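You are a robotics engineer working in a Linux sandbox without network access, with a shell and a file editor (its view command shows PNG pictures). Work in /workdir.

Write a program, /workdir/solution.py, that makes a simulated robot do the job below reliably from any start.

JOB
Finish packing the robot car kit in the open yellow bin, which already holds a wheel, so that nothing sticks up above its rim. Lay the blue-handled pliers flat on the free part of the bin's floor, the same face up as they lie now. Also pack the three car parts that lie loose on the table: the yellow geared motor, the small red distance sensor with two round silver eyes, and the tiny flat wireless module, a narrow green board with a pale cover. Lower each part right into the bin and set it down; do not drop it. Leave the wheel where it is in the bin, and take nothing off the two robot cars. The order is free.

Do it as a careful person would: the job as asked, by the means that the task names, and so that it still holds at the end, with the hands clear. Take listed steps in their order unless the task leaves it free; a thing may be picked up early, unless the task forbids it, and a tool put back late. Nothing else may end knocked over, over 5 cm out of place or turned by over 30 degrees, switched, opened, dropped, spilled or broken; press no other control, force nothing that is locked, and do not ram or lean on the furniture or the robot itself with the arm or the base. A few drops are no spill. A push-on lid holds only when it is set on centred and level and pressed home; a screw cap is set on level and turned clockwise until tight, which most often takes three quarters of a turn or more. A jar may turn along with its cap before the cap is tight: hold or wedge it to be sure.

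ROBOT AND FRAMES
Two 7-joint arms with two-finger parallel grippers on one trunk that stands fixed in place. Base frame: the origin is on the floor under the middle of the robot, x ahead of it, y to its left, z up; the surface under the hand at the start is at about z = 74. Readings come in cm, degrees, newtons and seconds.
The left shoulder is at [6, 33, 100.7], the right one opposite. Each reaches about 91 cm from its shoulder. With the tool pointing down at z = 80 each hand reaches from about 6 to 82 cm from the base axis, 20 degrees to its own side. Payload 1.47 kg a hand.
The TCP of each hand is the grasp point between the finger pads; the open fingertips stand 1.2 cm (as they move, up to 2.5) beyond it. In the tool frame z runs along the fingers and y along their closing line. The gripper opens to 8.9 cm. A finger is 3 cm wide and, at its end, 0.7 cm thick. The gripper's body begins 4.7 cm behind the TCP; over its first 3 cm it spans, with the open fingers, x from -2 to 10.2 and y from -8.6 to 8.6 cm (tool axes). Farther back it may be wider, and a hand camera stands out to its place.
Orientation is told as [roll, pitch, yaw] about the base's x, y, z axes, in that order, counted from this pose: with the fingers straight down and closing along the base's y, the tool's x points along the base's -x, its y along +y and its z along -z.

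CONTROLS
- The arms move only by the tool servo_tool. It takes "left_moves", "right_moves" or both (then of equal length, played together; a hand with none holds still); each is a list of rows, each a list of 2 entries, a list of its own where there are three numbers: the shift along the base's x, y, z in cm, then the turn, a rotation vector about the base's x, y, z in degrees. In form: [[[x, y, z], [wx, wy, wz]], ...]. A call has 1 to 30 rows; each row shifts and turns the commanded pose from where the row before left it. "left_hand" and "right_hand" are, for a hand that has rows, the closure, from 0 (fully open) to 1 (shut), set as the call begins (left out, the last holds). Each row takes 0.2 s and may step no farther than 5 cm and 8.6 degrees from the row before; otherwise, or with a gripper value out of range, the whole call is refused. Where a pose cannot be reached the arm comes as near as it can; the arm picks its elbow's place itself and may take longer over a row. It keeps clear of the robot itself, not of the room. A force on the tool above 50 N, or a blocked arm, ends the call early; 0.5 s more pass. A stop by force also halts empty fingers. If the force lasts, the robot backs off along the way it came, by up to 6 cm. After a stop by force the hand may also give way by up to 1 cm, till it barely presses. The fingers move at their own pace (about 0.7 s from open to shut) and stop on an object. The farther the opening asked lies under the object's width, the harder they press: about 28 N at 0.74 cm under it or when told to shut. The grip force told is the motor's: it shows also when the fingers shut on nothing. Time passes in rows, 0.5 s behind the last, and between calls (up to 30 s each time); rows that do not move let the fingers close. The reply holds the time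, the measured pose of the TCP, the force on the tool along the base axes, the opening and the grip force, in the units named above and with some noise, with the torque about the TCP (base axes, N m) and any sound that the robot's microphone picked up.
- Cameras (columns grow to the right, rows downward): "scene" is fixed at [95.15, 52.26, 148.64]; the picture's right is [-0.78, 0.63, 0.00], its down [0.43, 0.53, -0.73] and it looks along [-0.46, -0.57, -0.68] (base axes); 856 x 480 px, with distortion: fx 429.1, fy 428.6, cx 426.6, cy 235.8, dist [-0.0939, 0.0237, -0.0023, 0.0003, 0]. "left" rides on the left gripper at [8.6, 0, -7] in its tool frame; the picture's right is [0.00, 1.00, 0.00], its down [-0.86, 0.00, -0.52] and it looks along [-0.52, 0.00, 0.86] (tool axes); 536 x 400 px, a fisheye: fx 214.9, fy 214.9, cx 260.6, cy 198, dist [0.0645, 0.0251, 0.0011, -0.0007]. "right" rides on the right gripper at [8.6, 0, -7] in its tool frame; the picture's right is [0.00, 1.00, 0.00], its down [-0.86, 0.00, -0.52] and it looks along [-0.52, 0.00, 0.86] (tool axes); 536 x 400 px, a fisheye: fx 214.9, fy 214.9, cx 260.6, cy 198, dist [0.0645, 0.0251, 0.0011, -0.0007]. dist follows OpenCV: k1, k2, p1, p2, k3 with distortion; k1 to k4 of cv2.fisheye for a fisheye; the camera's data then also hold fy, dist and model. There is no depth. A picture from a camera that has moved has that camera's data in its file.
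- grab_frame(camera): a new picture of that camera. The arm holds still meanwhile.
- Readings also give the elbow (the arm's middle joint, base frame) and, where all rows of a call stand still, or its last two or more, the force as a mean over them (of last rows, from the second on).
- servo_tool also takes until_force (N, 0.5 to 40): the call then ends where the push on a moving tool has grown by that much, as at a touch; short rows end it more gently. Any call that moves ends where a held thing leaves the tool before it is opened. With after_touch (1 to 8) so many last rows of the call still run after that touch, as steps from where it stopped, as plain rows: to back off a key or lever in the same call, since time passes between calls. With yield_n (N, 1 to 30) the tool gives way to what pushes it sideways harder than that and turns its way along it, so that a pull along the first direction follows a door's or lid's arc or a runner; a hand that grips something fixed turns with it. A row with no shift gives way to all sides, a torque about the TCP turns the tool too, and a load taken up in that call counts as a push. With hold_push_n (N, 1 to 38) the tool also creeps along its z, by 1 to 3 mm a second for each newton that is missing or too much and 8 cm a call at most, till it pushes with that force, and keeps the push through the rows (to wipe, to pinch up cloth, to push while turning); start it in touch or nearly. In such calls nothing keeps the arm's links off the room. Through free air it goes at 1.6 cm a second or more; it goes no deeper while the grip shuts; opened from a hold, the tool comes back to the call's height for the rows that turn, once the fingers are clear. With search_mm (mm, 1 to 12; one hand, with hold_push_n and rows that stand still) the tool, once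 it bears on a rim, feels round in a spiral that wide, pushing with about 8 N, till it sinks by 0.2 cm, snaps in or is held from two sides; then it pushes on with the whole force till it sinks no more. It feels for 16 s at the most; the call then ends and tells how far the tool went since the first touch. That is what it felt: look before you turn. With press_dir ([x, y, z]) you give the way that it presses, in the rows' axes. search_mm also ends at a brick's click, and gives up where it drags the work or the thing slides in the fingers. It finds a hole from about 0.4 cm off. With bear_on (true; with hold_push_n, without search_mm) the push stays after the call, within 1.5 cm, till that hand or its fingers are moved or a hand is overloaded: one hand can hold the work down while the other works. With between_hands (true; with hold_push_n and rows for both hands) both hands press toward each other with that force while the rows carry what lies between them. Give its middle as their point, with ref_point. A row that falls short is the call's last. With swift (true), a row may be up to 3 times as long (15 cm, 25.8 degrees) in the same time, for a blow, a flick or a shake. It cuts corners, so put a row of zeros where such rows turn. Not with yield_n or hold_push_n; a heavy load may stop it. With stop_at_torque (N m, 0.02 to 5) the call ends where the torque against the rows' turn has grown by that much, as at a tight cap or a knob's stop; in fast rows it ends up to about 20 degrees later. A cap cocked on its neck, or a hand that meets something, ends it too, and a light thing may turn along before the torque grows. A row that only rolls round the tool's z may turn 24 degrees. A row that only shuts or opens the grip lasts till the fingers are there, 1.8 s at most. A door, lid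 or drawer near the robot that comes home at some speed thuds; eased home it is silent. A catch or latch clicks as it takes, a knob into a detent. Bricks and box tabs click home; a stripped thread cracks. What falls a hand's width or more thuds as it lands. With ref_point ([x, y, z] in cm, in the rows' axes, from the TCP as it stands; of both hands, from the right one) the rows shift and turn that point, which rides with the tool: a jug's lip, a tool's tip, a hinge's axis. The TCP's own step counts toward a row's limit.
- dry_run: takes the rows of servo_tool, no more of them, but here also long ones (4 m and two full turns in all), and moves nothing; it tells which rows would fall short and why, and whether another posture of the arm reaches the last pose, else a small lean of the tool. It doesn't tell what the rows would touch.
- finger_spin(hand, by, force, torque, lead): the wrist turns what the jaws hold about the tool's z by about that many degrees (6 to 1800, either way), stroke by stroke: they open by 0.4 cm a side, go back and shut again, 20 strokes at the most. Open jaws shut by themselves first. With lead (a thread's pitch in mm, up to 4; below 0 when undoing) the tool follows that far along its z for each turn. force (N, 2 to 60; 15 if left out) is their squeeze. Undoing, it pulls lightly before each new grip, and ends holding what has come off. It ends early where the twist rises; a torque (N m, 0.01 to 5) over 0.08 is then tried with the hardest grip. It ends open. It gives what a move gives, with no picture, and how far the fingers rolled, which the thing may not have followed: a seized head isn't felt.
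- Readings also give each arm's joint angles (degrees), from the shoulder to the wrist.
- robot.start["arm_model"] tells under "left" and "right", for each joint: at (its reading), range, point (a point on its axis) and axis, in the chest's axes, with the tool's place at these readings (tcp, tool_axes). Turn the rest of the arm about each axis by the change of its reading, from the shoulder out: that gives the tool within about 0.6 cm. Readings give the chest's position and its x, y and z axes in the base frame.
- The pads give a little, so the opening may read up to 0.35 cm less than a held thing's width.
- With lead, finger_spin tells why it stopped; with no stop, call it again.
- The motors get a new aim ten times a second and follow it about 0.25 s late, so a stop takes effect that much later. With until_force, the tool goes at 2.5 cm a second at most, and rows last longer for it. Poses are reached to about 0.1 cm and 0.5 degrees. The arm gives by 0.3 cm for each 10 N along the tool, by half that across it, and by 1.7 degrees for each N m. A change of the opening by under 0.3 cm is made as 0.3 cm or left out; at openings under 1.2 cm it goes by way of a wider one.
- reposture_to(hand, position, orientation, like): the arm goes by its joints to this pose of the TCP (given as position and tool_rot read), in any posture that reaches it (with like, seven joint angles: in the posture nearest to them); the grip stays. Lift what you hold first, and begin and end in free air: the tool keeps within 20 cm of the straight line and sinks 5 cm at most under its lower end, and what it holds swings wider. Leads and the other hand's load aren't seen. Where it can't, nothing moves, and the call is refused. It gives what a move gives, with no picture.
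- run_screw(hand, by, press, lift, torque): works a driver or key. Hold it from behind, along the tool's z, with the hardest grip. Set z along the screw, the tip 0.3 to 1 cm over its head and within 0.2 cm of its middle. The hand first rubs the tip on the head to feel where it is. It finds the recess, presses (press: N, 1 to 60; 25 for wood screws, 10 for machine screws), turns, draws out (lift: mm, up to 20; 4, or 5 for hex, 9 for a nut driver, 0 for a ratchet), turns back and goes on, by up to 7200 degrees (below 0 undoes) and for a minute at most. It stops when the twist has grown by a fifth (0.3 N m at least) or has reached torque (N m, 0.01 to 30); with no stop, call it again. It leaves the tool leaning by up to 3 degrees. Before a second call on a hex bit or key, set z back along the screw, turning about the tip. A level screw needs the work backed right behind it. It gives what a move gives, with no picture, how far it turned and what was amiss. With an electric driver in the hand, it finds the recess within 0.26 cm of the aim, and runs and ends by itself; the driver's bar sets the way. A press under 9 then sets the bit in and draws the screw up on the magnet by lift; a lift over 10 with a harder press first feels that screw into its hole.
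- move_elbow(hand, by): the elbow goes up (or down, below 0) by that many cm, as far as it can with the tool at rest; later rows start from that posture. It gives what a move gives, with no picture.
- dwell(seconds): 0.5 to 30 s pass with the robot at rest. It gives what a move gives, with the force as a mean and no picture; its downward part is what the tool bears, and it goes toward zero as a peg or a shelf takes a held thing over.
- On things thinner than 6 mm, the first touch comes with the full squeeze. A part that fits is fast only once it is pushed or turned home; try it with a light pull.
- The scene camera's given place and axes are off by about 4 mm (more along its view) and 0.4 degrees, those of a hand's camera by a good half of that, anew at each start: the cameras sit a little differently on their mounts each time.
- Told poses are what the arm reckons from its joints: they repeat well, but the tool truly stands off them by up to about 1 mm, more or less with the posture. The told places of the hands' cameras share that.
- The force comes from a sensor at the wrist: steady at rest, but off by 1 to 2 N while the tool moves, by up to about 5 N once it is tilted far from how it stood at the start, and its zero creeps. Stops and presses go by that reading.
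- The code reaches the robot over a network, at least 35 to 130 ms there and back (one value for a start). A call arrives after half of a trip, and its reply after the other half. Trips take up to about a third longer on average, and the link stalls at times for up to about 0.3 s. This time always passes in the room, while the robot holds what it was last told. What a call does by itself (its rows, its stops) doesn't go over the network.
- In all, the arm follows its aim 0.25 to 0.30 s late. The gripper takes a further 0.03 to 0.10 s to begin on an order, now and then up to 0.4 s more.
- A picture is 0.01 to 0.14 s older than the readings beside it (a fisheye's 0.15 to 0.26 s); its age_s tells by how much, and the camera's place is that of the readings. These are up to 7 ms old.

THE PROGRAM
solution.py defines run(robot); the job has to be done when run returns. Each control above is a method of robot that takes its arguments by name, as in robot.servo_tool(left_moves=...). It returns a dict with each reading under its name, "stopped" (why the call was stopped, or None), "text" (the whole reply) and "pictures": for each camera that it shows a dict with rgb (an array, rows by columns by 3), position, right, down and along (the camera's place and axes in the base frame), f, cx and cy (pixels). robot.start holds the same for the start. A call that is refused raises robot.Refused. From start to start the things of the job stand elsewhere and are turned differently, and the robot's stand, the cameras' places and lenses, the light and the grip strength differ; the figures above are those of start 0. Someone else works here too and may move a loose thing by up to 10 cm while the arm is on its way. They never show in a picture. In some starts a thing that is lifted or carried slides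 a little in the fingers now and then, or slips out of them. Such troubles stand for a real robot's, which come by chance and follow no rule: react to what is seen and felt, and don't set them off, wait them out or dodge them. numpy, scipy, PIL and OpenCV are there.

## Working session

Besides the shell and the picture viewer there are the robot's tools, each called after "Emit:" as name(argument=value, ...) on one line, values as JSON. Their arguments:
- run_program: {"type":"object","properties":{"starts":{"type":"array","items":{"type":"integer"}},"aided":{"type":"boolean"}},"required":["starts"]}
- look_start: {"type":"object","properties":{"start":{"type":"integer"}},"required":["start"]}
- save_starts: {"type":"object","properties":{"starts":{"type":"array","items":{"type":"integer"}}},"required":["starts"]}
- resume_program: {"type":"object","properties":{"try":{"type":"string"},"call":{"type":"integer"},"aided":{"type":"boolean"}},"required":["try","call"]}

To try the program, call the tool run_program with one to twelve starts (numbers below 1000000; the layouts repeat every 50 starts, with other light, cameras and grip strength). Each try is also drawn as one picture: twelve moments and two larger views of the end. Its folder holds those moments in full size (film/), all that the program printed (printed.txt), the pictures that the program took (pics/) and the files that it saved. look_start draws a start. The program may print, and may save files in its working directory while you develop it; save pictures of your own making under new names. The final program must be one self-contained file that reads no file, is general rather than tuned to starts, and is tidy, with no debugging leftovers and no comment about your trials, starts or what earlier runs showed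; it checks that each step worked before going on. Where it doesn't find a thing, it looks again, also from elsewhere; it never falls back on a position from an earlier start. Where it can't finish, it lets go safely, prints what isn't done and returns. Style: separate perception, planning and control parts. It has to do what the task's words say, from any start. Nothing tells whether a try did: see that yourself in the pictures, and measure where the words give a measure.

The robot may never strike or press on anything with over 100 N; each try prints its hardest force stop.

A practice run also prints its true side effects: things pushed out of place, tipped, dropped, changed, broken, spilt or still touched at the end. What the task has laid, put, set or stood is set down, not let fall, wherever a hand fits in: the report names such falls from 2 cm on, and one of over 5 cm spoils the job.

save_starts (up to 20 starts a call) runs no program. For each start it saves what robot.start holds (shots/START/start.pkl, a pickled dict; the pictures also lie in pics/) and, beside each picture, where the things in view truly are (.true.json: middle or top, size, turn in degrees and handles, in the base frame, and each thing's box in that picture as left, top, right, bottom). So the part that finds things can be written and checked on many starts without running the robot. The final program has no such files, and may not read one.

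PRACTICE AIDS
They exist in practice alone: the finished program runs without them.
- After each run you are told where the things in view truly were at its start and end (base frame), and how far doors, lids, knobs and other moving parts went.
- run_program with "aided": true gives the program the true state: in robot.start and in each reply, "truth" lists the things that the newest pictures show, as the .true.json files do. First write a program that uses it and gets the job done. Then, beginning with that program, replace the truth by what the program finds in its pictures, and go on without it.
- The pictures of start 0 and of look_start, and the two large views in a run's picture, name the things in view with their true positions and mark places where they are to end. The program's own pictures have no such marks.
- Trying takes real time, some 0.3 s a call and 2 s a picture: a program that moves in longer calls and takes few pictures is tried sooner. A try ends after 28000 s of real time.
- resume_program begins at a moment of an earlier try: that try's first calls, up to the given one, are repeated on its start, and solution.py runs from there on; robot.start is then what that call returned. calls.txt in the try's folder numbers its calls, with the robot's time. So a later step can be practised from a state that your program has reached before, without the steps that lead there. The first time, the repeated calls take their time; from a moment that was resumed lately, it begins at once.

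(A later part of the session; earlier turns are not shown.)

View /workdir/runs/047_start4487/film.png

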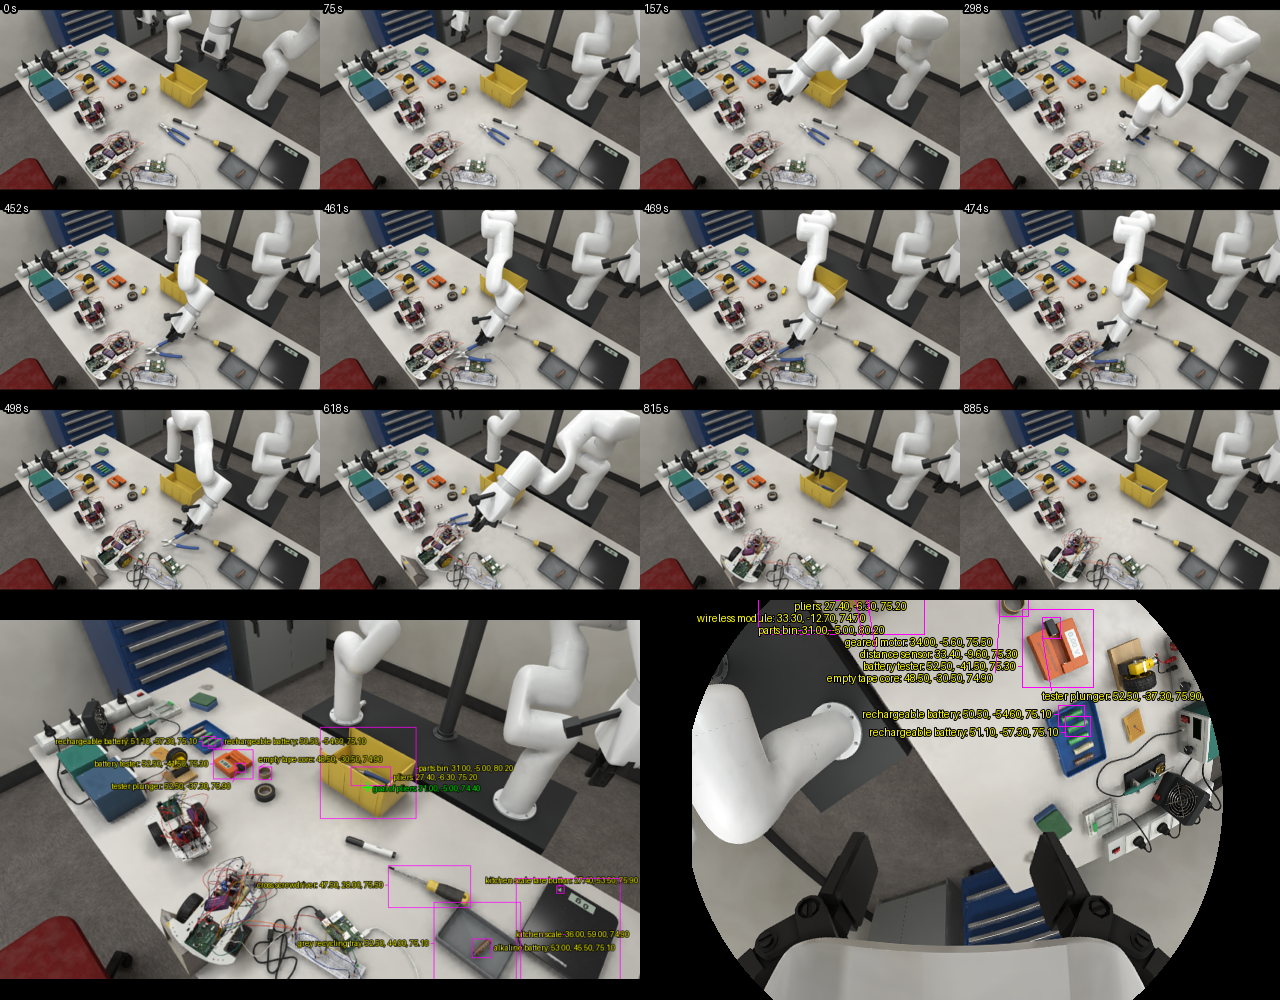

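```bash
cd /workdir; sed -n 420,760p src/g_plan.py
```

```text
def headroom(obstacles):
    """How far each place on the table lies outside (or inside) the obstacles; a hand needs more room higher up."""
    room = np.minimum(obstacles.values[:, :, 12:].min(2) / 1.6, obstacles.values.min(2))
    room = room - ndimage.distance_transform_edt(room <= 0, obstacles.cell)
    return Field(obstacles.origin, obstacles.cell, room[..., None])


def open_place(scene, kinematics, load, tool, next_grasp=None):
    """A pose near the tool's, and turned like it, that sets the load down in the open with room for the next grasp."""
    obstacles, clutter, points = scene.obstacle_field(), scene.clutter, load.points
    tool = load.cradled(tool, 10.0)
    thing = (tool @ load.held).position
    margin = ndimage.distance_transform_edt(clutter.table) * clutter.CELL
    room = np.minimum(headroom(obstacles).values[..., 0], margin)[::3, ::3].ravel()
    places = lattice(clutter.axes[0][::3], clutter.axes[1][::3], [thing[2]])
    stretch = np.linalg.norm((places - kinematics.shoulder)[:, :2], axis=1)
    costs = (np.maximum(0, 6.5 - room) ** 2 + 0.1 * np.linalg.norm(places - thing, axis=1)
             + 0.5 * np.maximum(0, stretch - 66) + 0.5 * np.maximum(0, 40 - stretch))
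    for index in np.argsort(costs)[:300]:
        pose = at_height(tool.shifted(places[index] - thing), points, TABLE_Z)
        if (room[index] > 3 and clearance(obstacles, [pose], points) > 1.5 and reaches(kinematics, obstacles, pose)
                and (next_grasp is None or grasp_room(next_grasp, pose @ load.held, obstacles) > 2.0)):
            return pose
    return None


@dataclass
class Stroke:
    """A move of the pliers' jaws that rakes a thing out from under the clutter's edge.

    The jaws go in along their length on a course, from `run_up` before the thing, and at the end draw back by
    `run_out`. Each kind of stroke gives the thing's `track` and the pliers' two `legs`: going in, where they may
    push something, and leaving.
    """
    thing: Sighting
    course: float
    length: int
    run_up: float = field(default=0.0, init=False)
    run_out: float = field(default=0.0, init=False)

    def pliers_poses(self):
        return sum(self.legs(0.0), [])

    def tool_legs(self, load):
        return [[pose @ load.held.inverse() for pose in leg] for leg in self.legs(self.ROLL * load.site.free_side[1])]

    def same_way(self, other):
        return (type(self) is type(other) and abs(self.course - other.course) < 20
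                and alike(self.thing.pose, other.thing.pose, 2.5, ANY_ANGLE))


@dataclass
class Sweep(Stroke):
    """The jaws go in beside the thing and push it across, swinging like a wiper.

    They meet it at `contact` ahead of the pliers' middle.
    """
    side: int
    contact: float
    swing: float

    GAP = 1.55
    PITCH = 8.0
    ROLL = 8.0
    CLEAR_BEHIND = -3.0

    def frames(self):
        """Level frames on the table under the jaws while they go across, a centimetre apart."""
        pose, across = self.thing.pose, self.side * heading(self.course + 90)
        beside = (pose.apply(self.thing.kind.points(20.0)) @ across).max() - pose.position @ across + self.GAP
        frames = [flat_pose(*(pose.position + beside * across)[:2], self.course)]
        for course in self.course - self.side * self.swing * np.linspace(0, 1, self.length + 1)[1:]:
            frames.append(Pose(frames[-1].position + heading(course - 90 * self.side), turn(course)))
        return frames

    def track(self):
        return [frame @ self.frames[0].inverse() @ self.thing.pose for frame in self.frames]

    def legs(self, roll):
        first, last = self.frames[0], self.frames[-1]
        aside = last.shifted(self.side * last.axes[:, 1])
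        going = [first.shifted(-back * first.axes[:, 0]) for back in steps(self.run_up, 0, 1.0)[:-1]] + self.frames
        leaving = [aside.shifted(-back * last.axes[:, 0]) for back in steps(0, self.run_out, 1.5)]
        axes = turn(0, self.PITCH, roll)
        offset = at_height(Pose(-self.contact * axes[:, 0], axes), PLIERS.points(20.0), 0.0)
        return [[frame @ offset for frame in frames] for frames in (going, leaving)]

    def awkwardness(self):
        return 2.0 * (self.contact - 5.2) + 0.01 * self.swing


@dataclass
class Pull(Stroke):
    """The jaws go in over a flat thing and dip behind it; their sloping underside draws it back by its far edge."""
    pitch: float

    NOD = 6.0
    NOD_POINT = np.array([-4.5, 0.0, 0.0])
    ROLL = 14.0
    CLEAR_BEHIND = -5.0

    def track(self):
        return [self.thing.pose.shifted(-back * heading(self.course)) for back in range(self.length + 1)]

    def legs(self, roll):
        def drawn_back(pose, distances):
            return [pose.shifted(-distance * along) for distance in distances]

        thing, along = self.thing.pose, heading(self.course)
        offsets = self.thing.kind.points(0.3) @ thing.axes.T @ turn(self.course)
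        behind = offsets[np.abs(offsets[:, 1]) < 0.6, 0].max() + 0.4 + 0.3 / np.tan(np.radians(self.pitch))
        corners, axes = PLIERS.points(20.0), turn(self.course, self.pitch, roll)
        middle = thing.position + behind * along - corners[:, 0].max() * axes[:, 0]
        dipped = at_height(Pose(middle, axes), corners, TABLE_Z)
        axes = turn(self.course, self.pitch - self.NOD, roll)
        raised = Pose(dipped.apply(self.NOD_POINT) - axes @ self.NOD_POINT, axes)
        going = drawn_back(dipped, [self.run_up]) + drawn_back(raised, steps(self.run_up, 0, 1.0))
        pulling = drawn_back(dipped, range(self.length + 1))
        return [going, pulling + drawn_back(raised, self.length + steps(0, self.run_out, 1.5))]

    def awkwardness(self):
        return 0.1 * (18 - self.pitch)


def stroke_choices(sighting):
    for course, length, side in itertools.product(range(-90, 91, 10), (6, 9, 12, 15), (1, -1)):
        for contact, swing in itertools.product((5.2, 6.2), (0, 20, 40, 60)):
            if swing <= 5 * length:
                yield Sweep(sighting, course, length, side, contact, swing)
    if sighting.pose.apply(sighting.kind.points(20.0))[:, 2].max() < TABLE_Z + 0.8:
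        for course, length, pitch in itertools.product(range(-90, 91, 5), (9, 12, 15, 18), (13, 18)):
            yield Pull(sighting, course, length, pitch)


def way_out(obstacles, pliers):
    """How far the pliers have to draw back along their length until their front half is free to rise, or None."""
    points, along = PLIERS.points(1.0), heading(bearing(pliers.axes[:, 0]))
    raised = np.vstack([pliers.apply(points[points[:, 0] > -3]) + UP * height for height in steps(0, 6, 1.5)])
    return next((back for back in range(6, 20) if obstacles(raised - back * along).min() > 1.5), None)


def intrusion(obstacles, room, poses, points):
    """About how much room that may be taken (in cubic cm) the points go through.

    It counts the more, the deeper it lies in the clutter, and the higher: close to the table it is mostly mere shade.
    """
    swept = np.vstack([pose.apply(points) for pose in poses])
    cells = 0.5 * np.unique(np.round(swept[obstacles(swept) < LEAST_ROOM] / 0.5), axis=0)
    if not len(cells):
        return 0.0
    weights = 0.5 + (np.minimum(room(cells), 0) / 4) ** 4 + 6.0 * np.clip(cells[:, 2] - TABLE_Z - 1.5, 0, 1)
    return weights.sum() / 8


def rated_strokes(scene, sighting, tried):
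    """Strokes with their costs, cheapest first: they keep out of the clutter and leave the thing in the open."""
    obstacles = scene.obstacle_field(sighting.kind, PLIERS)
    room, points = headroom(obstacles), PLIERS.points()
    rated = []
    for stroke in stroke_choices(sighting):
        rooms = room(np.array([pose.position for pose in stroke.track]))
        if rooms[-1] < max(rooms[0], 0) + 1.0:
            continue
        pliers = stroke.pliers_poses()
        stroke.run_up, stroke.run_out = way_out(obstacles, pliers[0]), way_out(obstacles, pliers[-1])
        if stroke.run_up is None or stroke.run_out is None:
            continue
        pliers = stroke.pliers_poses()
        if clearance(obstacles, pliers[::2], points[points[:, 0] < stroke.CLEAR_BEHIND]) > LEAST_ROOM:
            cost = (0.1 * intrusion(obstacles, room, pliers, points)
                    + 0.2 * intrusion(obstacles, room, stroke.track, sighting.kind.points())
                    + 1.5 * (rooms[0] - rooms.min()) + 0.2 * max(0.0, 6.0 - rooms[-1]) ** 2
                    + stroke.awkwardness() + 0.1 * stroke.length + 0.15 * stroke.track[-1].position[0]
                    + 8.0 * sum(map(stroke.same_way, tried)))
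            rated.append((cost, stroke))
    return sorted(rated, key=lambda item: item[0])


def rake_picks(scene, arms, shunned):
    """Picks of the pliers far back on a handle. Those without an entry have no room where the pliers lie now."""
    pliers, obstacles = scene.loose[PLIERS].pose, scene.obstacle_field(PLIERS)
    grasps = [grasp for grasp in grasp_choices(PLIERS, pliers)
              if grasp.site.point[0] < -3 and not grasp.lean and grasp.tilt < 50]
    costs = {id(grasp): cost for cost, grasp in clear_grasps(grasps, pliers, obstacles, shunned)}
    for grasp, (hand, kinematics) in itertools.product(grasps, arms.items()):
        entry = way_in(kinematics, obstacles, grasp, pliers) if id(grasp) in costs else None
        cost = costs[id(grasp)] if entry else grasp.awkwardness() + 2 * REGRASP_COST
        yield Plan(hand, grasp, entry, None, FLOOR_HEIGHT, cost, cost)


def plan_rake(scene, sighting, arms, shunned, tried):
    """A pick of the pliers and a stroke to make with them, or two Nones.

    As a last resort the hand may graze the clutter's fringe.
    """
    obstacles = scene.obstacle_field(sighting.kind, PLIERS)
    picks = [(pick, pick.grasp.load(scene.loose[PLIERS].pose)) for pick in rake_picks(scene, arms, shunned)]
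    best, least, depths = (None, None), np.inf, headroom(obstacles)
    for (stroke_cost, stroke), (pick, load) in itertools.product(rated_strokes(scene, sighting, tried), picks):
        if stroke_cost + pick.cost >= least:
            continue
        kinematics, tools, hand = arms[pick.hand], sum(stroke.tool_legs(load), []), hand_points(round(load.width, 1))
        room = clearance(obstacles, tools, hand)
        graze = intrusion(obstacles, depths, tools, hand) if room < LEAST_ROOM else 0.0
        cost = stroke_cost + pick.cost + 2 * crowding(room) + 15 * (room < 0.7) + 0.2 * graze
        if (graze < 35 and cost < least and all(reaches(kinematics, obstacles, tool) for tool in tools[::4])
                and kinematics.tracks(kinematics.solve(tools[0]), tools)
                and all(way_up(kinematics, obstacles, tool.shifted(UP * 2), load.points, SAFE_Z)
                        for tool in (tools[0], tools[-1]))):
            best, least = (pick, stroke), cost
    return best
```

```bash
cd /workdir; python3 - <<'E'
import cv2,numpy as np
d='runs/047_start4487/pics/'
ims=[]
for n in ('252','270','290','300','306','311'):
    im=cv2.imread(d+n+'_scene.png')
    c=im[290:480,200:560]
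    ims.append(cv2.resize(c,None,fx=1.8,fy=1.8,interpolation=cv2.INTER_CUBIC))
cv2.imwrite('pics/a.png',np.vstack([np.hstack(ims[0:2]),np.hstack(ims[2:4]),np.hstack(ims[4:6])]))
E
```

```text
(no output)
```

View /workdir/pics/a.png

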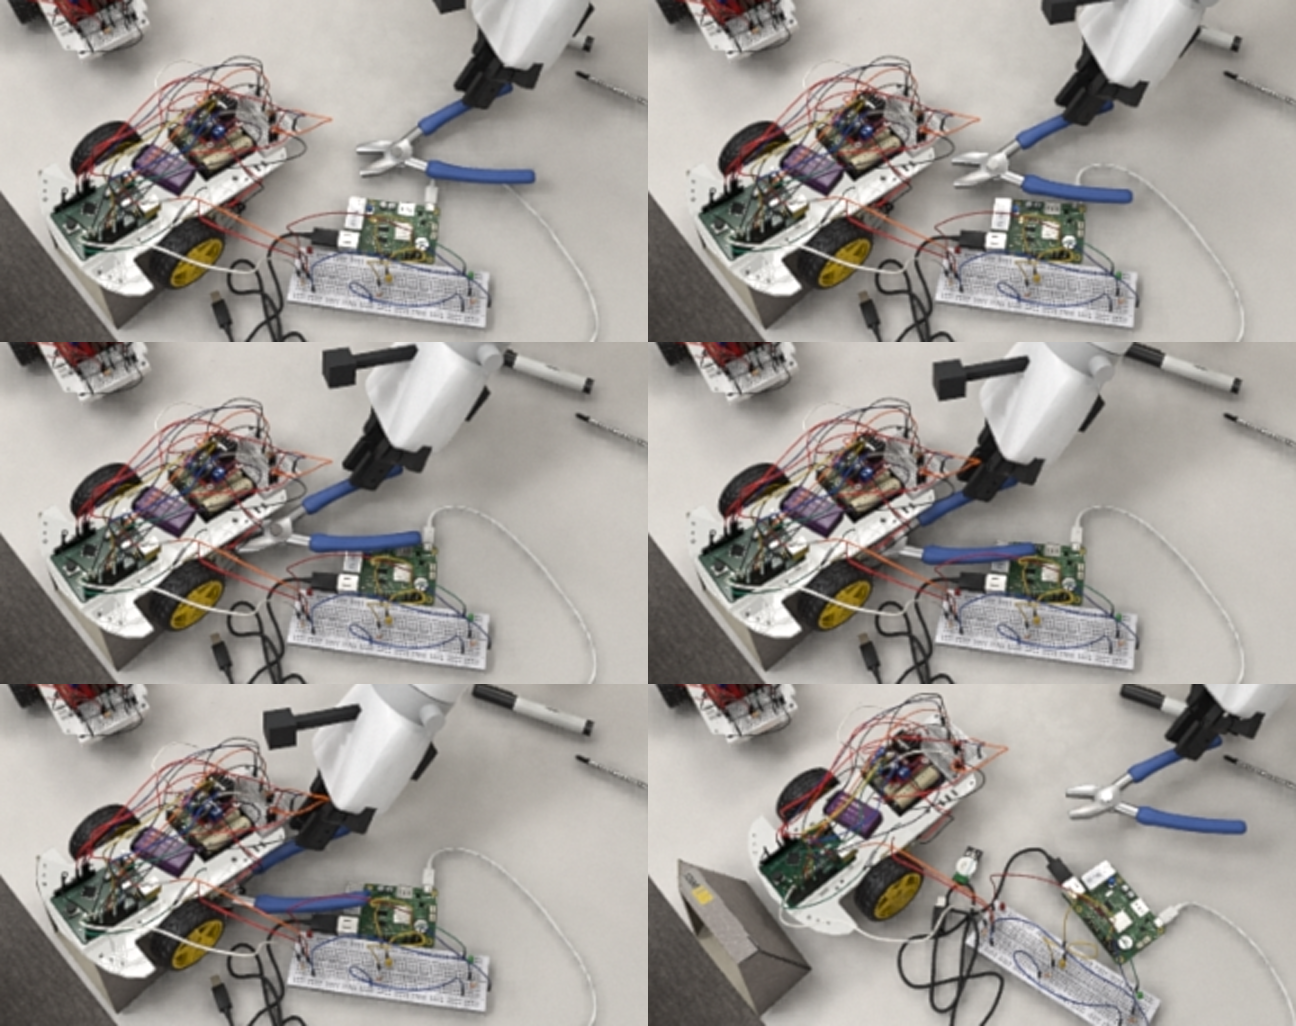

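```bash
cd /workdir/dev; python3 t_v.py 047_start4487 50 51 52; sed -n 340,360p ../src/h_control.py; cat t_v.py; cat hooks.py | sed -n 1,260p
```

```text
            views += itertools.islice(self.look_closely(place), 4)
        if not self.note(self.sightings(kind, views, in_shade=True), 0.95 * kind.sure):
            raise DeadEnd("it is not to be seen")

    def watch(self, place):
        """A function that tells how far the clutter about a place has been pushed since the start."""
        robot = self.team.link.robot
        watch = Watch(robot.start["pictures"]["scene"], self.scene, place)
        return lambda: watch.shift(robot.grab_frame(camera="scene")["pictures"]["scene"])

    def measure_load(self, arm):
        """Correct the place of the held thing in the fingers from a picture over the table."""
        found = self.matchers[arm.load.kind].refine([arm.look()], arm.load.sighting(arm.pose).pose)
        if found.score > self.SEEN:
            arm.load = replace(arm.load, held=arm.pose.inverse() @ found.pose)

    def measure_over_bin(self, arm):
        """Measure the bin afresh from just above it, and the held thing too if it has clearly slid."""
        view, carried = arm.look(), arm.load.sighting(arm.pose)
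        bin_pose = refit_bin(view, self.scene.bin_pose, carried)
        if bin_pose is None:
import sys
from rv import *
R=Run(sys.argv[1]); ims=[]
for i in map(int,sys.argv[2:]):
    im=np.ascontiguousarray(R.raw(i)['rgb'][...,::-1]); cv2.putText(im,str(i),(5,20),0,.7,(0,255,0),2); ims.append(im)
save(ims,3)


# ---------------- DEV HOOKS ----------------
import builtins as _bi, pickle as _pk, time as _tm
np.set_printoptions(precision=2, suppress=True, linewidth=170)
_T = {}
_N = [0]
_L = [None, 0]
_t0 = _tm.process_time()
def _log(*a):
    with open('log.txt', 'a') as f: _bi.print('[%3.0f|%d]' % (_L[0].readings['t'], _L[1]), *a, file=f)
def print(*a): _log('!!', *a)
_call = Link.call
def _lcall(self, control, **k):
    _L[0] = self; _L[1] += 1
    r = _call(self, control, **k)
    if r and 'as much as was asked' not in r: _log('STOP', control, r[:160])
    return r
Link.call = _lcall
def _true(kind):
    t = _T.get(kind.name)
    if t is None: return None
    x, y = t['centre'][:2]
    if kind.name == 'pliers':
        p = np.array([x, y, 0]) + 0.78 * heading(t['yaw'] + 90); x, y = p[:2]
    return Pose(np.array([x, y, t['centre'][2]]), turn(t['yaw'] + {MOTOR: 90, SENSOR: 3, MODULE: -14}.get(kind, 0)))
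def _cmp(kind, pose):
    t = _true(kind)
    return '' if t is None else 'err %s %.0f tilt %s/%.0f' % (pose.position - t.position, wrap(bearing(pose.axes[:, 0]) - bearing(t.axes[:, 0])), _T[kind.name]['tilt'], np.degrees(np.arccos(np.clip(pose.axes[2, 2], -1, 1))))
def _picture(self):
    self.call("dwell", seconds=0.5)
    r = self.link.robot.grab_frame(camera=self.name); _L[1] += 1
    if r.get('truth'): _T.clear()
    for t in r.get('truth') or []:
        if 'centre' in t: _T[t['name']] = t
    p = r['pictures'][self.name]
    ld = self.load and dict(kind=self.load.kind.name, held=(self.load.held.position, self.load.held.axes), site=self.load.site.point)
    sc = _SC[0] and dict(bin=(_SC[0].bin_pose.position, _SC[0].bin_pose.axes), packed={k.name: (v.position, v.axes) for k, v in _SC[0].packed.items()})
    _pk.dump(dict(p, hand=self.name, tool=(self.pose.position, self.pose.axes), w=self.opening, truth=r.get('truth'), stage=_STAGE[-1], load=ld, scene=sc), open('v%03d.pkl' % _N[0], 'wb')); _N[0] += 1
    if self.load: _log('  held #%d w %.2f' % (_N[0] - 1, self.opening), _cmp(self.load.kind, self.pose @ self.load.held))
    return p, self.pose, self.opening
Arm.picture = _picture
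_STAGE = ['']
_SC = [None]
def _wrap(cls, name, after=None):
    if not hasattr(cls, name): return
    f = getattr(cls, name)
    def g(self, *a, **k):
        _STAGE.append(name)
        try: r = f(self, *a, **k)
        finally: _STAGE.pop()
        if after:
            m = after(self, r, *a, **k)
            if m is not None: _log(name, m)
        return r
    setattr(cls, name, g)
def _plan(self, p, *a):
    if p is None: return None
    g = p.grasp
    return '%s %s site %s flip %d skew %d tilt %d lean %d play %.1f strain %.2f cost %.2f lvl %.1f -> %s%s' % (g.kind.name[:6], p.hand, np.array(g.site.point[:2] + (g.site.width,)), g.flip, g.skew, g.tilt, g.lean, g.play, p.strain, p.cost, p.level, 'FETCH' if p.target is None else '%s %s' % (p.target.position[:2], tool_angles(p.target.axes)), '')
def _binerr(self):
    _SC[0] = self.scene
    b = self.scene.bin_pose; t = _T.get('parts bin')
    return '%s %.1f %s' % (b.position[:2], bearing(b.axes[:, 0]), '' if t is None else 'true %s %s' % (t['centre'][:2], t['yaw']))
def _loose(s, k): return '%.2f %s' % (s.scene.loose[k].score, s.scene.loose[k].pose.position[:2]) if k in s.scene.loose else '-'
def _packed(s, k): return _cmp(k, s.scene.bin_pose @ s.scene.packed[k]) + ' at %s' % s.scene.packed[k].position if k in s.scene.packed else 'not packed'
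_wrap(Scout, 'survey', lambda s, r: _binerr(s) + ' wheel %s ' % s.scene.wheel + ' | '.join(k.name[:4] + ' ' + _loose(s, k) for k in KINDS))
_wrap(Packer, 'plan', _plan)
_locate = Scout.locate
def _loc(s, k):
    n = _N[0]; _STAGE.append('search')
    try: _locate(s, k)
    finally:
        _STAGE.pop()
        if _N[0] > n: _log('search #%d-%d' % (n, _N[0] - 1), _loose(s, k))
Scout.locate = _loc
_wrap(Scout, 'measure_load', lambda s, r, arm: _cmp(arm.load.kind, arm.pose @ arm.load.held))
_wrap(Packer, 'close_in', lambda s, r, arm, p: '#%d %.2f %s' % (_N[0] - 1, s.scene.loose[p.grasp.kind].score, _cmp(p.grasp.kind, r)))
def _pinch(s, r, arm, g, thing):
    ob = s.scene.obstacle_field(); c = clearance(ob, [arm.pose], arm.points)
    if c < 0.6: _log('!! tight lift %.2f intr %.1f' % (c, intrusion(ob, headroom(ob), through([g.tool_pose(thing), arm.pose], 0.5), arm.points)))
    return 'w %.2f held %s' % (arm.opening, arm.load.held.position)
_wrap(Packer, 'pinch', _pinch)
_wu = way_up
def way_up(k, ob, pose, points, h):
    r = _wu(k, ob, pose, points, h)
    if r is None and _STAGE[-1] not in ('plan', '', 'search'): _log('!! no way up in', _STAGE[-1], '%.2f' % clearance(ob, [pose], points))
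    return r
_wrap(Packer, 'carry', lambda s, r, arm, *a: 'w %.2f q %s elbow z %.0f' % (arm.opening, arm.reading('joint angles').round(), arm.reading('elbow')[2]))
_mob = Scout.measure_over_bin
def _mob2(s, arm):
    h = arm.load.held; _mob(s, arm); _log('measure_bin', _binerr(s))
    if arm.load.held is not h: _log('!! load corrected by', arm.load.held.position - h.position, angle_between(arm.load.held.axes, h.axes))
Scout.measure_over_bin = _mob2
_wrap(Packer, 'lower', lambda s, r, arm, pose, *a, **k: '%s early %.2f at %s %s F %s w %.2f' % (r, _Z[0] - pose.position[2], (s.scene.bin_pose.inverse() @ pose).position, tool_angles(pose.axes).round(), arm.reading('force'), arm.opening))
_wrap(Packer, 'stow')
_wrap(Scout, 'confirm', lambda s, r, k: '#%d %s %s bin %s' % (_N[0] - 1, s.scene.done(k), _packed(s, k), _binerr(s)))
_wrap(Packer, 'put_on_table', lambda *a: '')
_wrap(Packer, 'let_go', lambda *a: '')
_wrap(Packer, 'lay_ready', lambda s, r, g, c: _log('!! LAID READY', g.flip, g.tilt, c, _loose(s, PLIERS)))

import gzip as _gz
_init = Setback.__init__
def _sinit(self, *a):
    _init(self, *a)
    if _SC[0] is not None:
        s = _SC[0]; P = lambda p: (p.position, p.axes)
        arms = _TEAM[0].arms
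        d = dict(bin=P(s.bin_pose), wheel=s.wheel, solid=np.packbits(s.clutter.solid), table=s.clutter.table, loose={k.name: P(v.pose) for k, v in s.loose.items()},
                 packed={k.name: P(v) for k, v in s.packed.items()}, readings={k: v for k, v in _L[0].readings.items() if k != 'pictures'},
                 start={k: v for k, v in _L[0].robot.start.items() if k != 'pictures'},
                 loads={n: (a.load.kind.name, a.load.kind.sites.index(a.load.site), P(a.load.held), a.load.width, a.load.up) for n, a in arms.items() if a.load})
        _pk.dump(d, _gz.open('scene%03d.gz' % _L[1], 'wb'))
    _log('  setback', str(self)[:60], 'in', _STAGE[-1])
Setback.__init__ = _sinit
_TEAM = [None]
_wrap(Team, '__init__', lambda s, *a: _TEAM.__setitem__(0, s))

_Z = [0]
_servo = Arm.servo
def _sv(self, rows, **o):
    r = _servo(self, rows, **o)
    if 'until_force' in o: _Z[0] = self.pose.position[2]
    return r
Arm.servo = _sv

_S = []
_shift = Watch.shift
def _sh(self, p):
    r = _shift(self, p); _S.append(r); _L[1] += 1; return r
Watch.shift = _sh
_rake = Packer.rake
def _wrake(self, arm, stroke):
    s = stroke; _S.clear()
    _log('!! RAKE %s u%.0f tilt %.0f %s %s from %s to %s' % (arm.name[0], arm.load.site.point[0], tool_angles(s.tool_legs(arm.load)[0][0].axes)[1], type(s).__name__, [v for v in vars(s).values() if isinstance(v, (int, float))], s.track[0].position[:2].round(1), s.track[-1].position[:2].round(1)))
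    try: return _rake(self, arm, s)
    finally:
        _log('pushes', np.round(_S, 1)); m = max(_S + [0])
        _log('!! car moved max %.1f end %.1f' % (m, self.scout.watch(s.thing.pose.position)())); arm.picture()
Packer.rake = _wrake
```

View /workdir/pics/a.png

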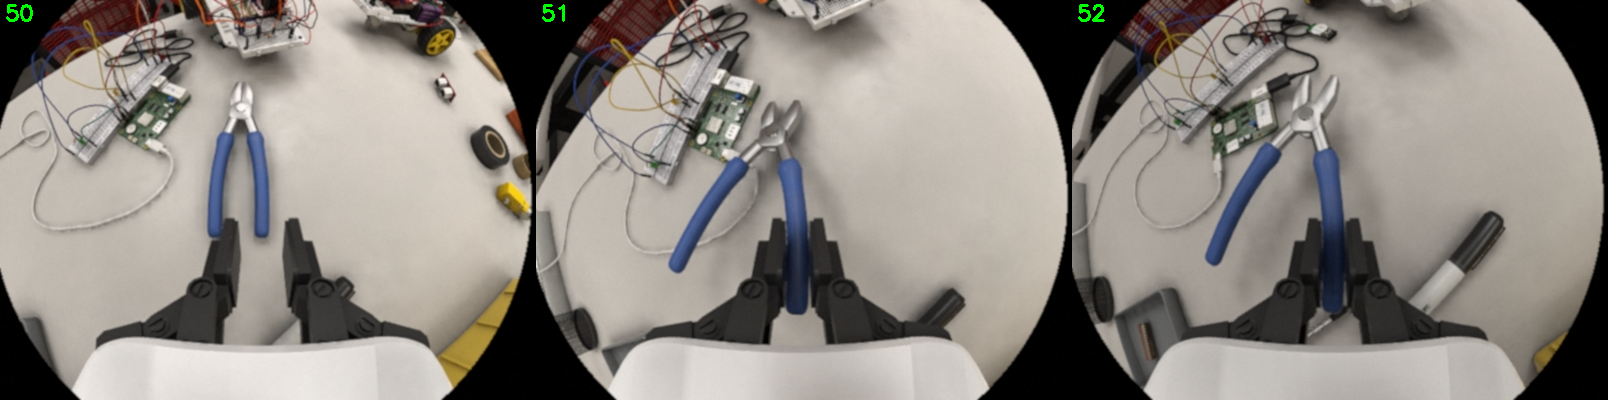

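```bash
cd /workdir; cat src/bb_things.py | sed -n 1,200p; cat dev/rv.py
```

```text
@dataclass
class Block:
    colour: str
    pose: Pose
    half: np.ndarray

    def distance(self, points):
        """Signed distance of points from the block."""
        beyond = np.abs(self.pose.inverse().apply(points)) - self.half
        return np.linalg.norm(np.maximum(beyond, 0), axis=-1) + np.minimum(beyond.max(-1), 0)


def block(colour, x, y, z):
    spans = np.array([x, y, z], float)
    return Block(colour, Pose(spans.mean(1), np.eye(3)), np.ptp(spans, axis=1) / 2)


def bar(colour, a, b, width, height):
    """A block lying along the level line from a to b."""
    a, b = np.array(a, float), np.array(b, float)
    return Block(colour, Pose(np.r_[(a + b) / 2, 0.0], turn(bearing(b - a))),
                 np.array([np.linalg.norm(b - a), width, height]) / 2)


@dataclass
class Site:
    """A place to pinch a thing, in its own frame: the line to close along and the width met there.

    On one handle of the pliers, `free_side` points to the other handle. That side has to ride higher,
    or the hinge swings open.
    """
    point: tuple
    across: tuple
    width: float
    cost: float = 0.0
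    free_side: tuple = None


@dataclass
class Mark:
    """A patch of colour that gives a thing away: where its middle may lie on the thing, and the range of its area."""
    colour: str
    points: list
    area: tuple


@dataclass(eq=False)
class Kind:
    """A thing to pack: coloured blocks about its middle, with x along its length.

    It may rest at any of the `rolls` about its length. Its outline is sampled at the `grain`, and a match that
    scores `sure` or more is beyond doubt. The `slot` is the place in the bin that leaves room for the others, with x
    counted toward the wheel's side; for the pliers it is how far their front half may reach that way.
    """
    name: str
    blocks: list
    mark: Mark
    sites: list
    rolls: tuple
    grain: float
    sure: float
    slot: tuple

    @functools.lru_cache(maxsize=None)
    def points(self, spacing=0.6):
        return np.vstack([part.pose.apply(box_surface(*np.c_[-part.half, part.half], spacing)) for part in self.blocks])

    def distance(self, points):
        return np.min([part.distance(points) for part in self.blocks], axis=0)

    def resting(self, x, y, yaw, roll, floor=TABLE_Z):
        """Its pose when it lies on a level surface, rolled about its length."""
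        axes = turn(yaw, 0, roll)
        return Pose(np.array([x, y, floor - (self.points(20.0) @ axes[2]).min()]), axes)


PLIERS = Kind(
    name="pliers",
    blocks=[part for side in (1, -1) for part in (
        bar("blue", (-8.5, 2.0 * side), (-2.6, 2.0 * side), 1.25, 1.3),
        bar("blue", (-2.6, 2.0 * side), (1.5, 1.4 * side), 1.3, 1.3),
        bar("metal", (1.5, 1.35 * side), (3.8, 0.5 * side), 0.8, 0.9))]
    + [block("metal", (3.5, 6.2), (-1.15, 1.15), (-0.8, 0.5)), block("metal", (6.2, 8.6), (-0.65, 0.65), (-0.4, 0.4))],
    mark=Mark("blue", [(-3.5, 1.9, 0), (-3.5, -1.9, 0), (-3.5, 0, 0)], (4.0, 45.0)),
    sites=[Site((along, out * side, 0), (splay * side, 1, 0), 1.44, cost, (0, -side, 0)) for side in (1, -1)
           for along, out, splay, cost in ((-2.0, 1.92, 0.1, 0.0), (-3.2, 1.92, 0.1, 0.4), (-5.5, 2.0, 0.0, 2.5))],
    rolls=(0,), grain=0.25, sure=0.77, slot=(-1.0, 0.0))
MOTOR = Kind(
    name="geared motor",
    blocks=[block("yellow", (-0.4, 3.15), (-0.92, 0.92), (-1.1, 1.1)),
            block("yellow", (-1.55, -0.4), (-0.9, 0.9), (-0.9, 0.9)),
            block("pale", (-2.6, -1.55), (-0.75, 0.75), (-0.9, 0.9)),
            block("dark", (-3.1, -2.6), (-0.75, 0.75), (-0.85, 0.85))],
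    mark=Mark("yellow", [(0.8, 0, 0)], (4.0, 22.0)),
    sites=[Site((along, 0, 0), (0, 1, 0), 1.83, cost) for along, cost in ((0.5, 0.0), (1.8, 0.5), (-0.6, 0.6))]
    + [Site((0, 0, 0), (1, 0, 0), 6.35, 1.5)],
    rolls=(0,), grain=0.15, sure=0.58, slot=(3.3, -0.3))
SENSOR = Kind(
    name="distance sensor",
    blocks=[block("red", (-2.25, 2.25), (0.45, 0.65), (-1.05, 1.05))]
    + [block("metal", (middle - 0.72, middle + 0.72), (-0.8, 0.45), (-0.7, 0.7)) for middle in (-1.0, 1.0)],
    mark=Mark("red", [(0, 0.55, 0)], (0.3, 14.0)),
    sites=[Site((0, 0, 0), (0, 1, 0), 1.6), Site((0, 0, 0), (0, 0, 1), 2.1), Site((0, 0.2, 0), (1, 0, 0), 4.5, 0.5)],
    rolls=(17, 90, -90), grain=0.12, sure=0.74, slot=(3.8, -4.2))
MODULE = Kind(
    name="wireless module",
    blocks=[block("dark", (-1.9, -0.8), (-0.78, 0.78), (-0.25, 0.0)),
            block("white", (-0.8, 1.1), (-0.8, 0.8), (-0.25, 0.2)),
            block("green", (1.1, 1.87), (-0.78, 0.78), (-0.25, -0.05))],
    mark=Mark("green", [(1.5, 0, 0)], (0.2, 3.5)),
    sites=[Site((along, 0, 0), (0, 1, 0), 1.6, cost) for along, cost in ((0.0, 0.0), (-1.15, 0.6), (1.15, 0.6))]
    + [Site((0, 0, 0), (1, 0, 0), 3.8, 0.8)],
    rolls=(0,), grain=0.12, sure=0.59, slot=(3.8, -8.2))
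KINDS = (MODULE, PLIERS, MOTOR, SENSOR)

# The bin, in a frame on the table under its middle; its low front faces -y.
RIM_HEIGHT = 12.3
FLOOR_HEIGHT = 0.4
BIN_FACES = {"side": (1, 0, 0, 7.8), "back": (0, 1, 0, 12.2), "front": (0, -1, 0, 12.2),
             "top": (0, 0, 1, 0), "foot": (0, 0, -1, 0)}
HALF_OUTLINE = [
    ((7.47, -11.74, 12.3), (7.47, 11.65, 12.3), "side", "top"),
    ((0, 11.65, 12.3), (7.47, 11.65, 12.3), "back", "top"),
    ((7.11, -11.01, 0), (7.11, 11.14, 0), "side", "foot"),
    ((0, 11.14, 0), (7.11, 11.14, 0), "back", "foot"),
    ((0, -11.01, 0), (7.11, -11.01, 0), "front", "foot"),
    ((7.11, 11.14, 0), (7.47, 11.65, 12.3), "side", "back"),
    ((7.11, -11.01, 0), (7.47, -11.74, 12.3), "side", "front"),
    ((0, -11.75, 6.36), (6.5, -11.75, 6.36), "front", "top"),
    ((6.5, -11.75, 6.36), (6.5, -11.74, 12.3), "front", "top")]
BIN_EDGES = np.array([np.multiply(edge[:2], [side, 1, 1]) for side in (1, -1) for edge in HALF_OUTLINE])
BIN_EDGE_FACES = np.array([[np.multiply(BIN_FACES[face], [side, 1, 1, 1]) for face in edge[2:]]
                           for side in (1, -1) for edge in HALF_OUTLINE])
BIN_WALLS = [block("yellow", *spans) for spans in (
    ((6.85, 7.5), (-11.7, 11.7), (-1, 12.5)), ((-7.5, -6.85), (-11.7, 11.7), (-1, 12.5)),
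    ((-7, 7), (11.0, 11.7), (-1, 12.5)), ((-7, 7), (9.3, 11.1), (9.5, 11.3)), ((-7, 7), (-11.7, -10.9), (-1, 6.8)),
    ((6.3, 7.2), (-11.7, -11.0), (-1, 12.5)), ((-7.2, -6.3), (-11.7, -11.0), (-1, 12.5)))]
WHEEL_RADIUS = 3.3
WHEEL_HEIGHT = 2.9

import sys; sys.path.insert(0,'/workdir/dev'); sys.path.insert(0,'/workdir')
import numpy as np, cv2, glob, pickle, time
from cam import tile
import sol
from sol import *
np.set_printoptions(precision=2, suppress=True, linewidth=170)
class Run:
    def __init__(s,name):
        s.dir=sorted(glob.glob('/workdir/runs/%s*'%name))[0]; s.files=sorted(glob.glob(s.dir+'/v*.pkl')); s.C={}
        P=[]
        for f in s.files[:14]:
            p=pickle.load(open(f,'rb'))
            if p['stage']=='survey': P.append(p)
        for h in('left','right'):
            Q=[p for p in P if p['hand']==h]
            s.C[h]=Camera(Q[0],Pose(*Q[0]['tool'])); s.C[h].calibrate(Q)
            if hasattr(s.C[h],'balance'): s.C[h].balance([(p,Pose(*p['tool']),p['w']) for p in Q])
    def raw(s,i): return pickle.load(open(s.files[i],'rb'))
    def view(s,i):
        p=s.raw(i); v=View(s.C[p['hand']],p,Pose(*p['tool']),p['w']); v.rgb=p['rgb']; v.w=p['w']; v.stage=p['stage']
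        v.truth={t['name']:t for t in p['truth'] or []}; return v
    def stages(s): return [(i,s.raw(i)['stage']) for i in range(len(s.files))]
def bgr(v): return np.ascontiguousarray(v.rgb[...,::-1])
def dots(im,v,pts,col=(255,0,255),z=1):
    for q in v.pixels(pts): cv2.circle(im,tuple((q*z).round().astype(int)),0,col,-1)
    return im
def save(ims,cols=2,name='a'):
    while len(ims)%cols: ims.append(ims[0]*0)
    cv2.imwrite('/workdir/pics/%s.png'%name,np.vstack([np.hstack(ims[i:i+cols]) for i in range(0,len(ims),cols)]))
from data import truepose, show
def parts(M,v,pose,on_table=True):
    g=M.outline((pose.position-v.pose.position)@pose.axes); out=[]
    for n,p in g.items():
        c=sample(v.layers,v.pixels(pose.apply(p)))
        out.append('%s %s bare %.2f fit %.2f'%(n,np.median(c[:,:3],0),np.maximum(c[:,3]-1,0).mean(),likeness(n if n not in('rim','halo') else 'pale',c).mean()))
    return '\n   '.join(out)
KN={k.name:k for k in KINDS}
def carried(R,i,v):
    l=R.raw(i)['load']; return l and Sighting(KN[l['kind']],v.tool@Pose(*l['held']),1)
def truebin(v):
    t=v.truth['parts bin']; return flat_pose(*t['centre'][:2],t['yaw']) if 'centre' in t else flat_pose(*t['top'][:2],t['yaw'])
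import gzip
def load_scene(path):
    d=pickle.load(gzip.open(glob.glob('/workdir/runs/'+path)[0],'rb'))
    sc=Scene(Pose(*d['bin']),d['wheel']); c=sc.clutter
    c.solid=np.unpackbits(d['solid'])[:c.solid.size].reshape(c.solid.shape).astype(bool); c.table=d['table']
    sc.loose={KN[k]:Sighting(KN[k],Pose(*v),1) for k,v in d['loose'].items()}
    sc.packed={KN[k]:Pose(*v) for k,v in d['packed'].items()}
    K={h:Kinematics(d['start'],h) for h in('left','right')}
    r=d['readings']
    tools={h:Pose(np.array(r[h+'_position']),tool_axes(*r[h+'_tool_rot'][::-1])) for h in K}
    joints={h:np.radians(r[h+'_joint angles']) for h in K}
    loads={h:Load(KN[l[0]],KN[l[0]].sites[l[1]],Pose(*l[2]),l[3],l[4]) for h,l in d['loads'].items()}
    return sc,K,tools,joints,loads
class FakeTeam: pass
def rebuild(name,last=None,kinds=(MODULE,),poses=None):
    R=Run(name); S=R.stages(); sv=[R.view(i) for i,s in S if s=='survey']
    sc=Scout(FakeTeam()); b=find_bin(sv); sc.scene=Scene(b,find_wheel(sv,b))
    for k in KINDS: sc.note(sc.sightings(k,sv),k.sure)
    for k,p in (poses or {}).items(): sc.scene.loose[k]=Sighting(k,p,1)
    for v in sv: sc.map(v)
    for k in KINDS:
        if k not in kinds and k is not SENSOR: sc.scene.loose.pop(k,None)
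    for i,s in S:
        if s in('plan','search') and (last is None or i<=last): sc.map(R.view(i))
    return sc.scene,R
```

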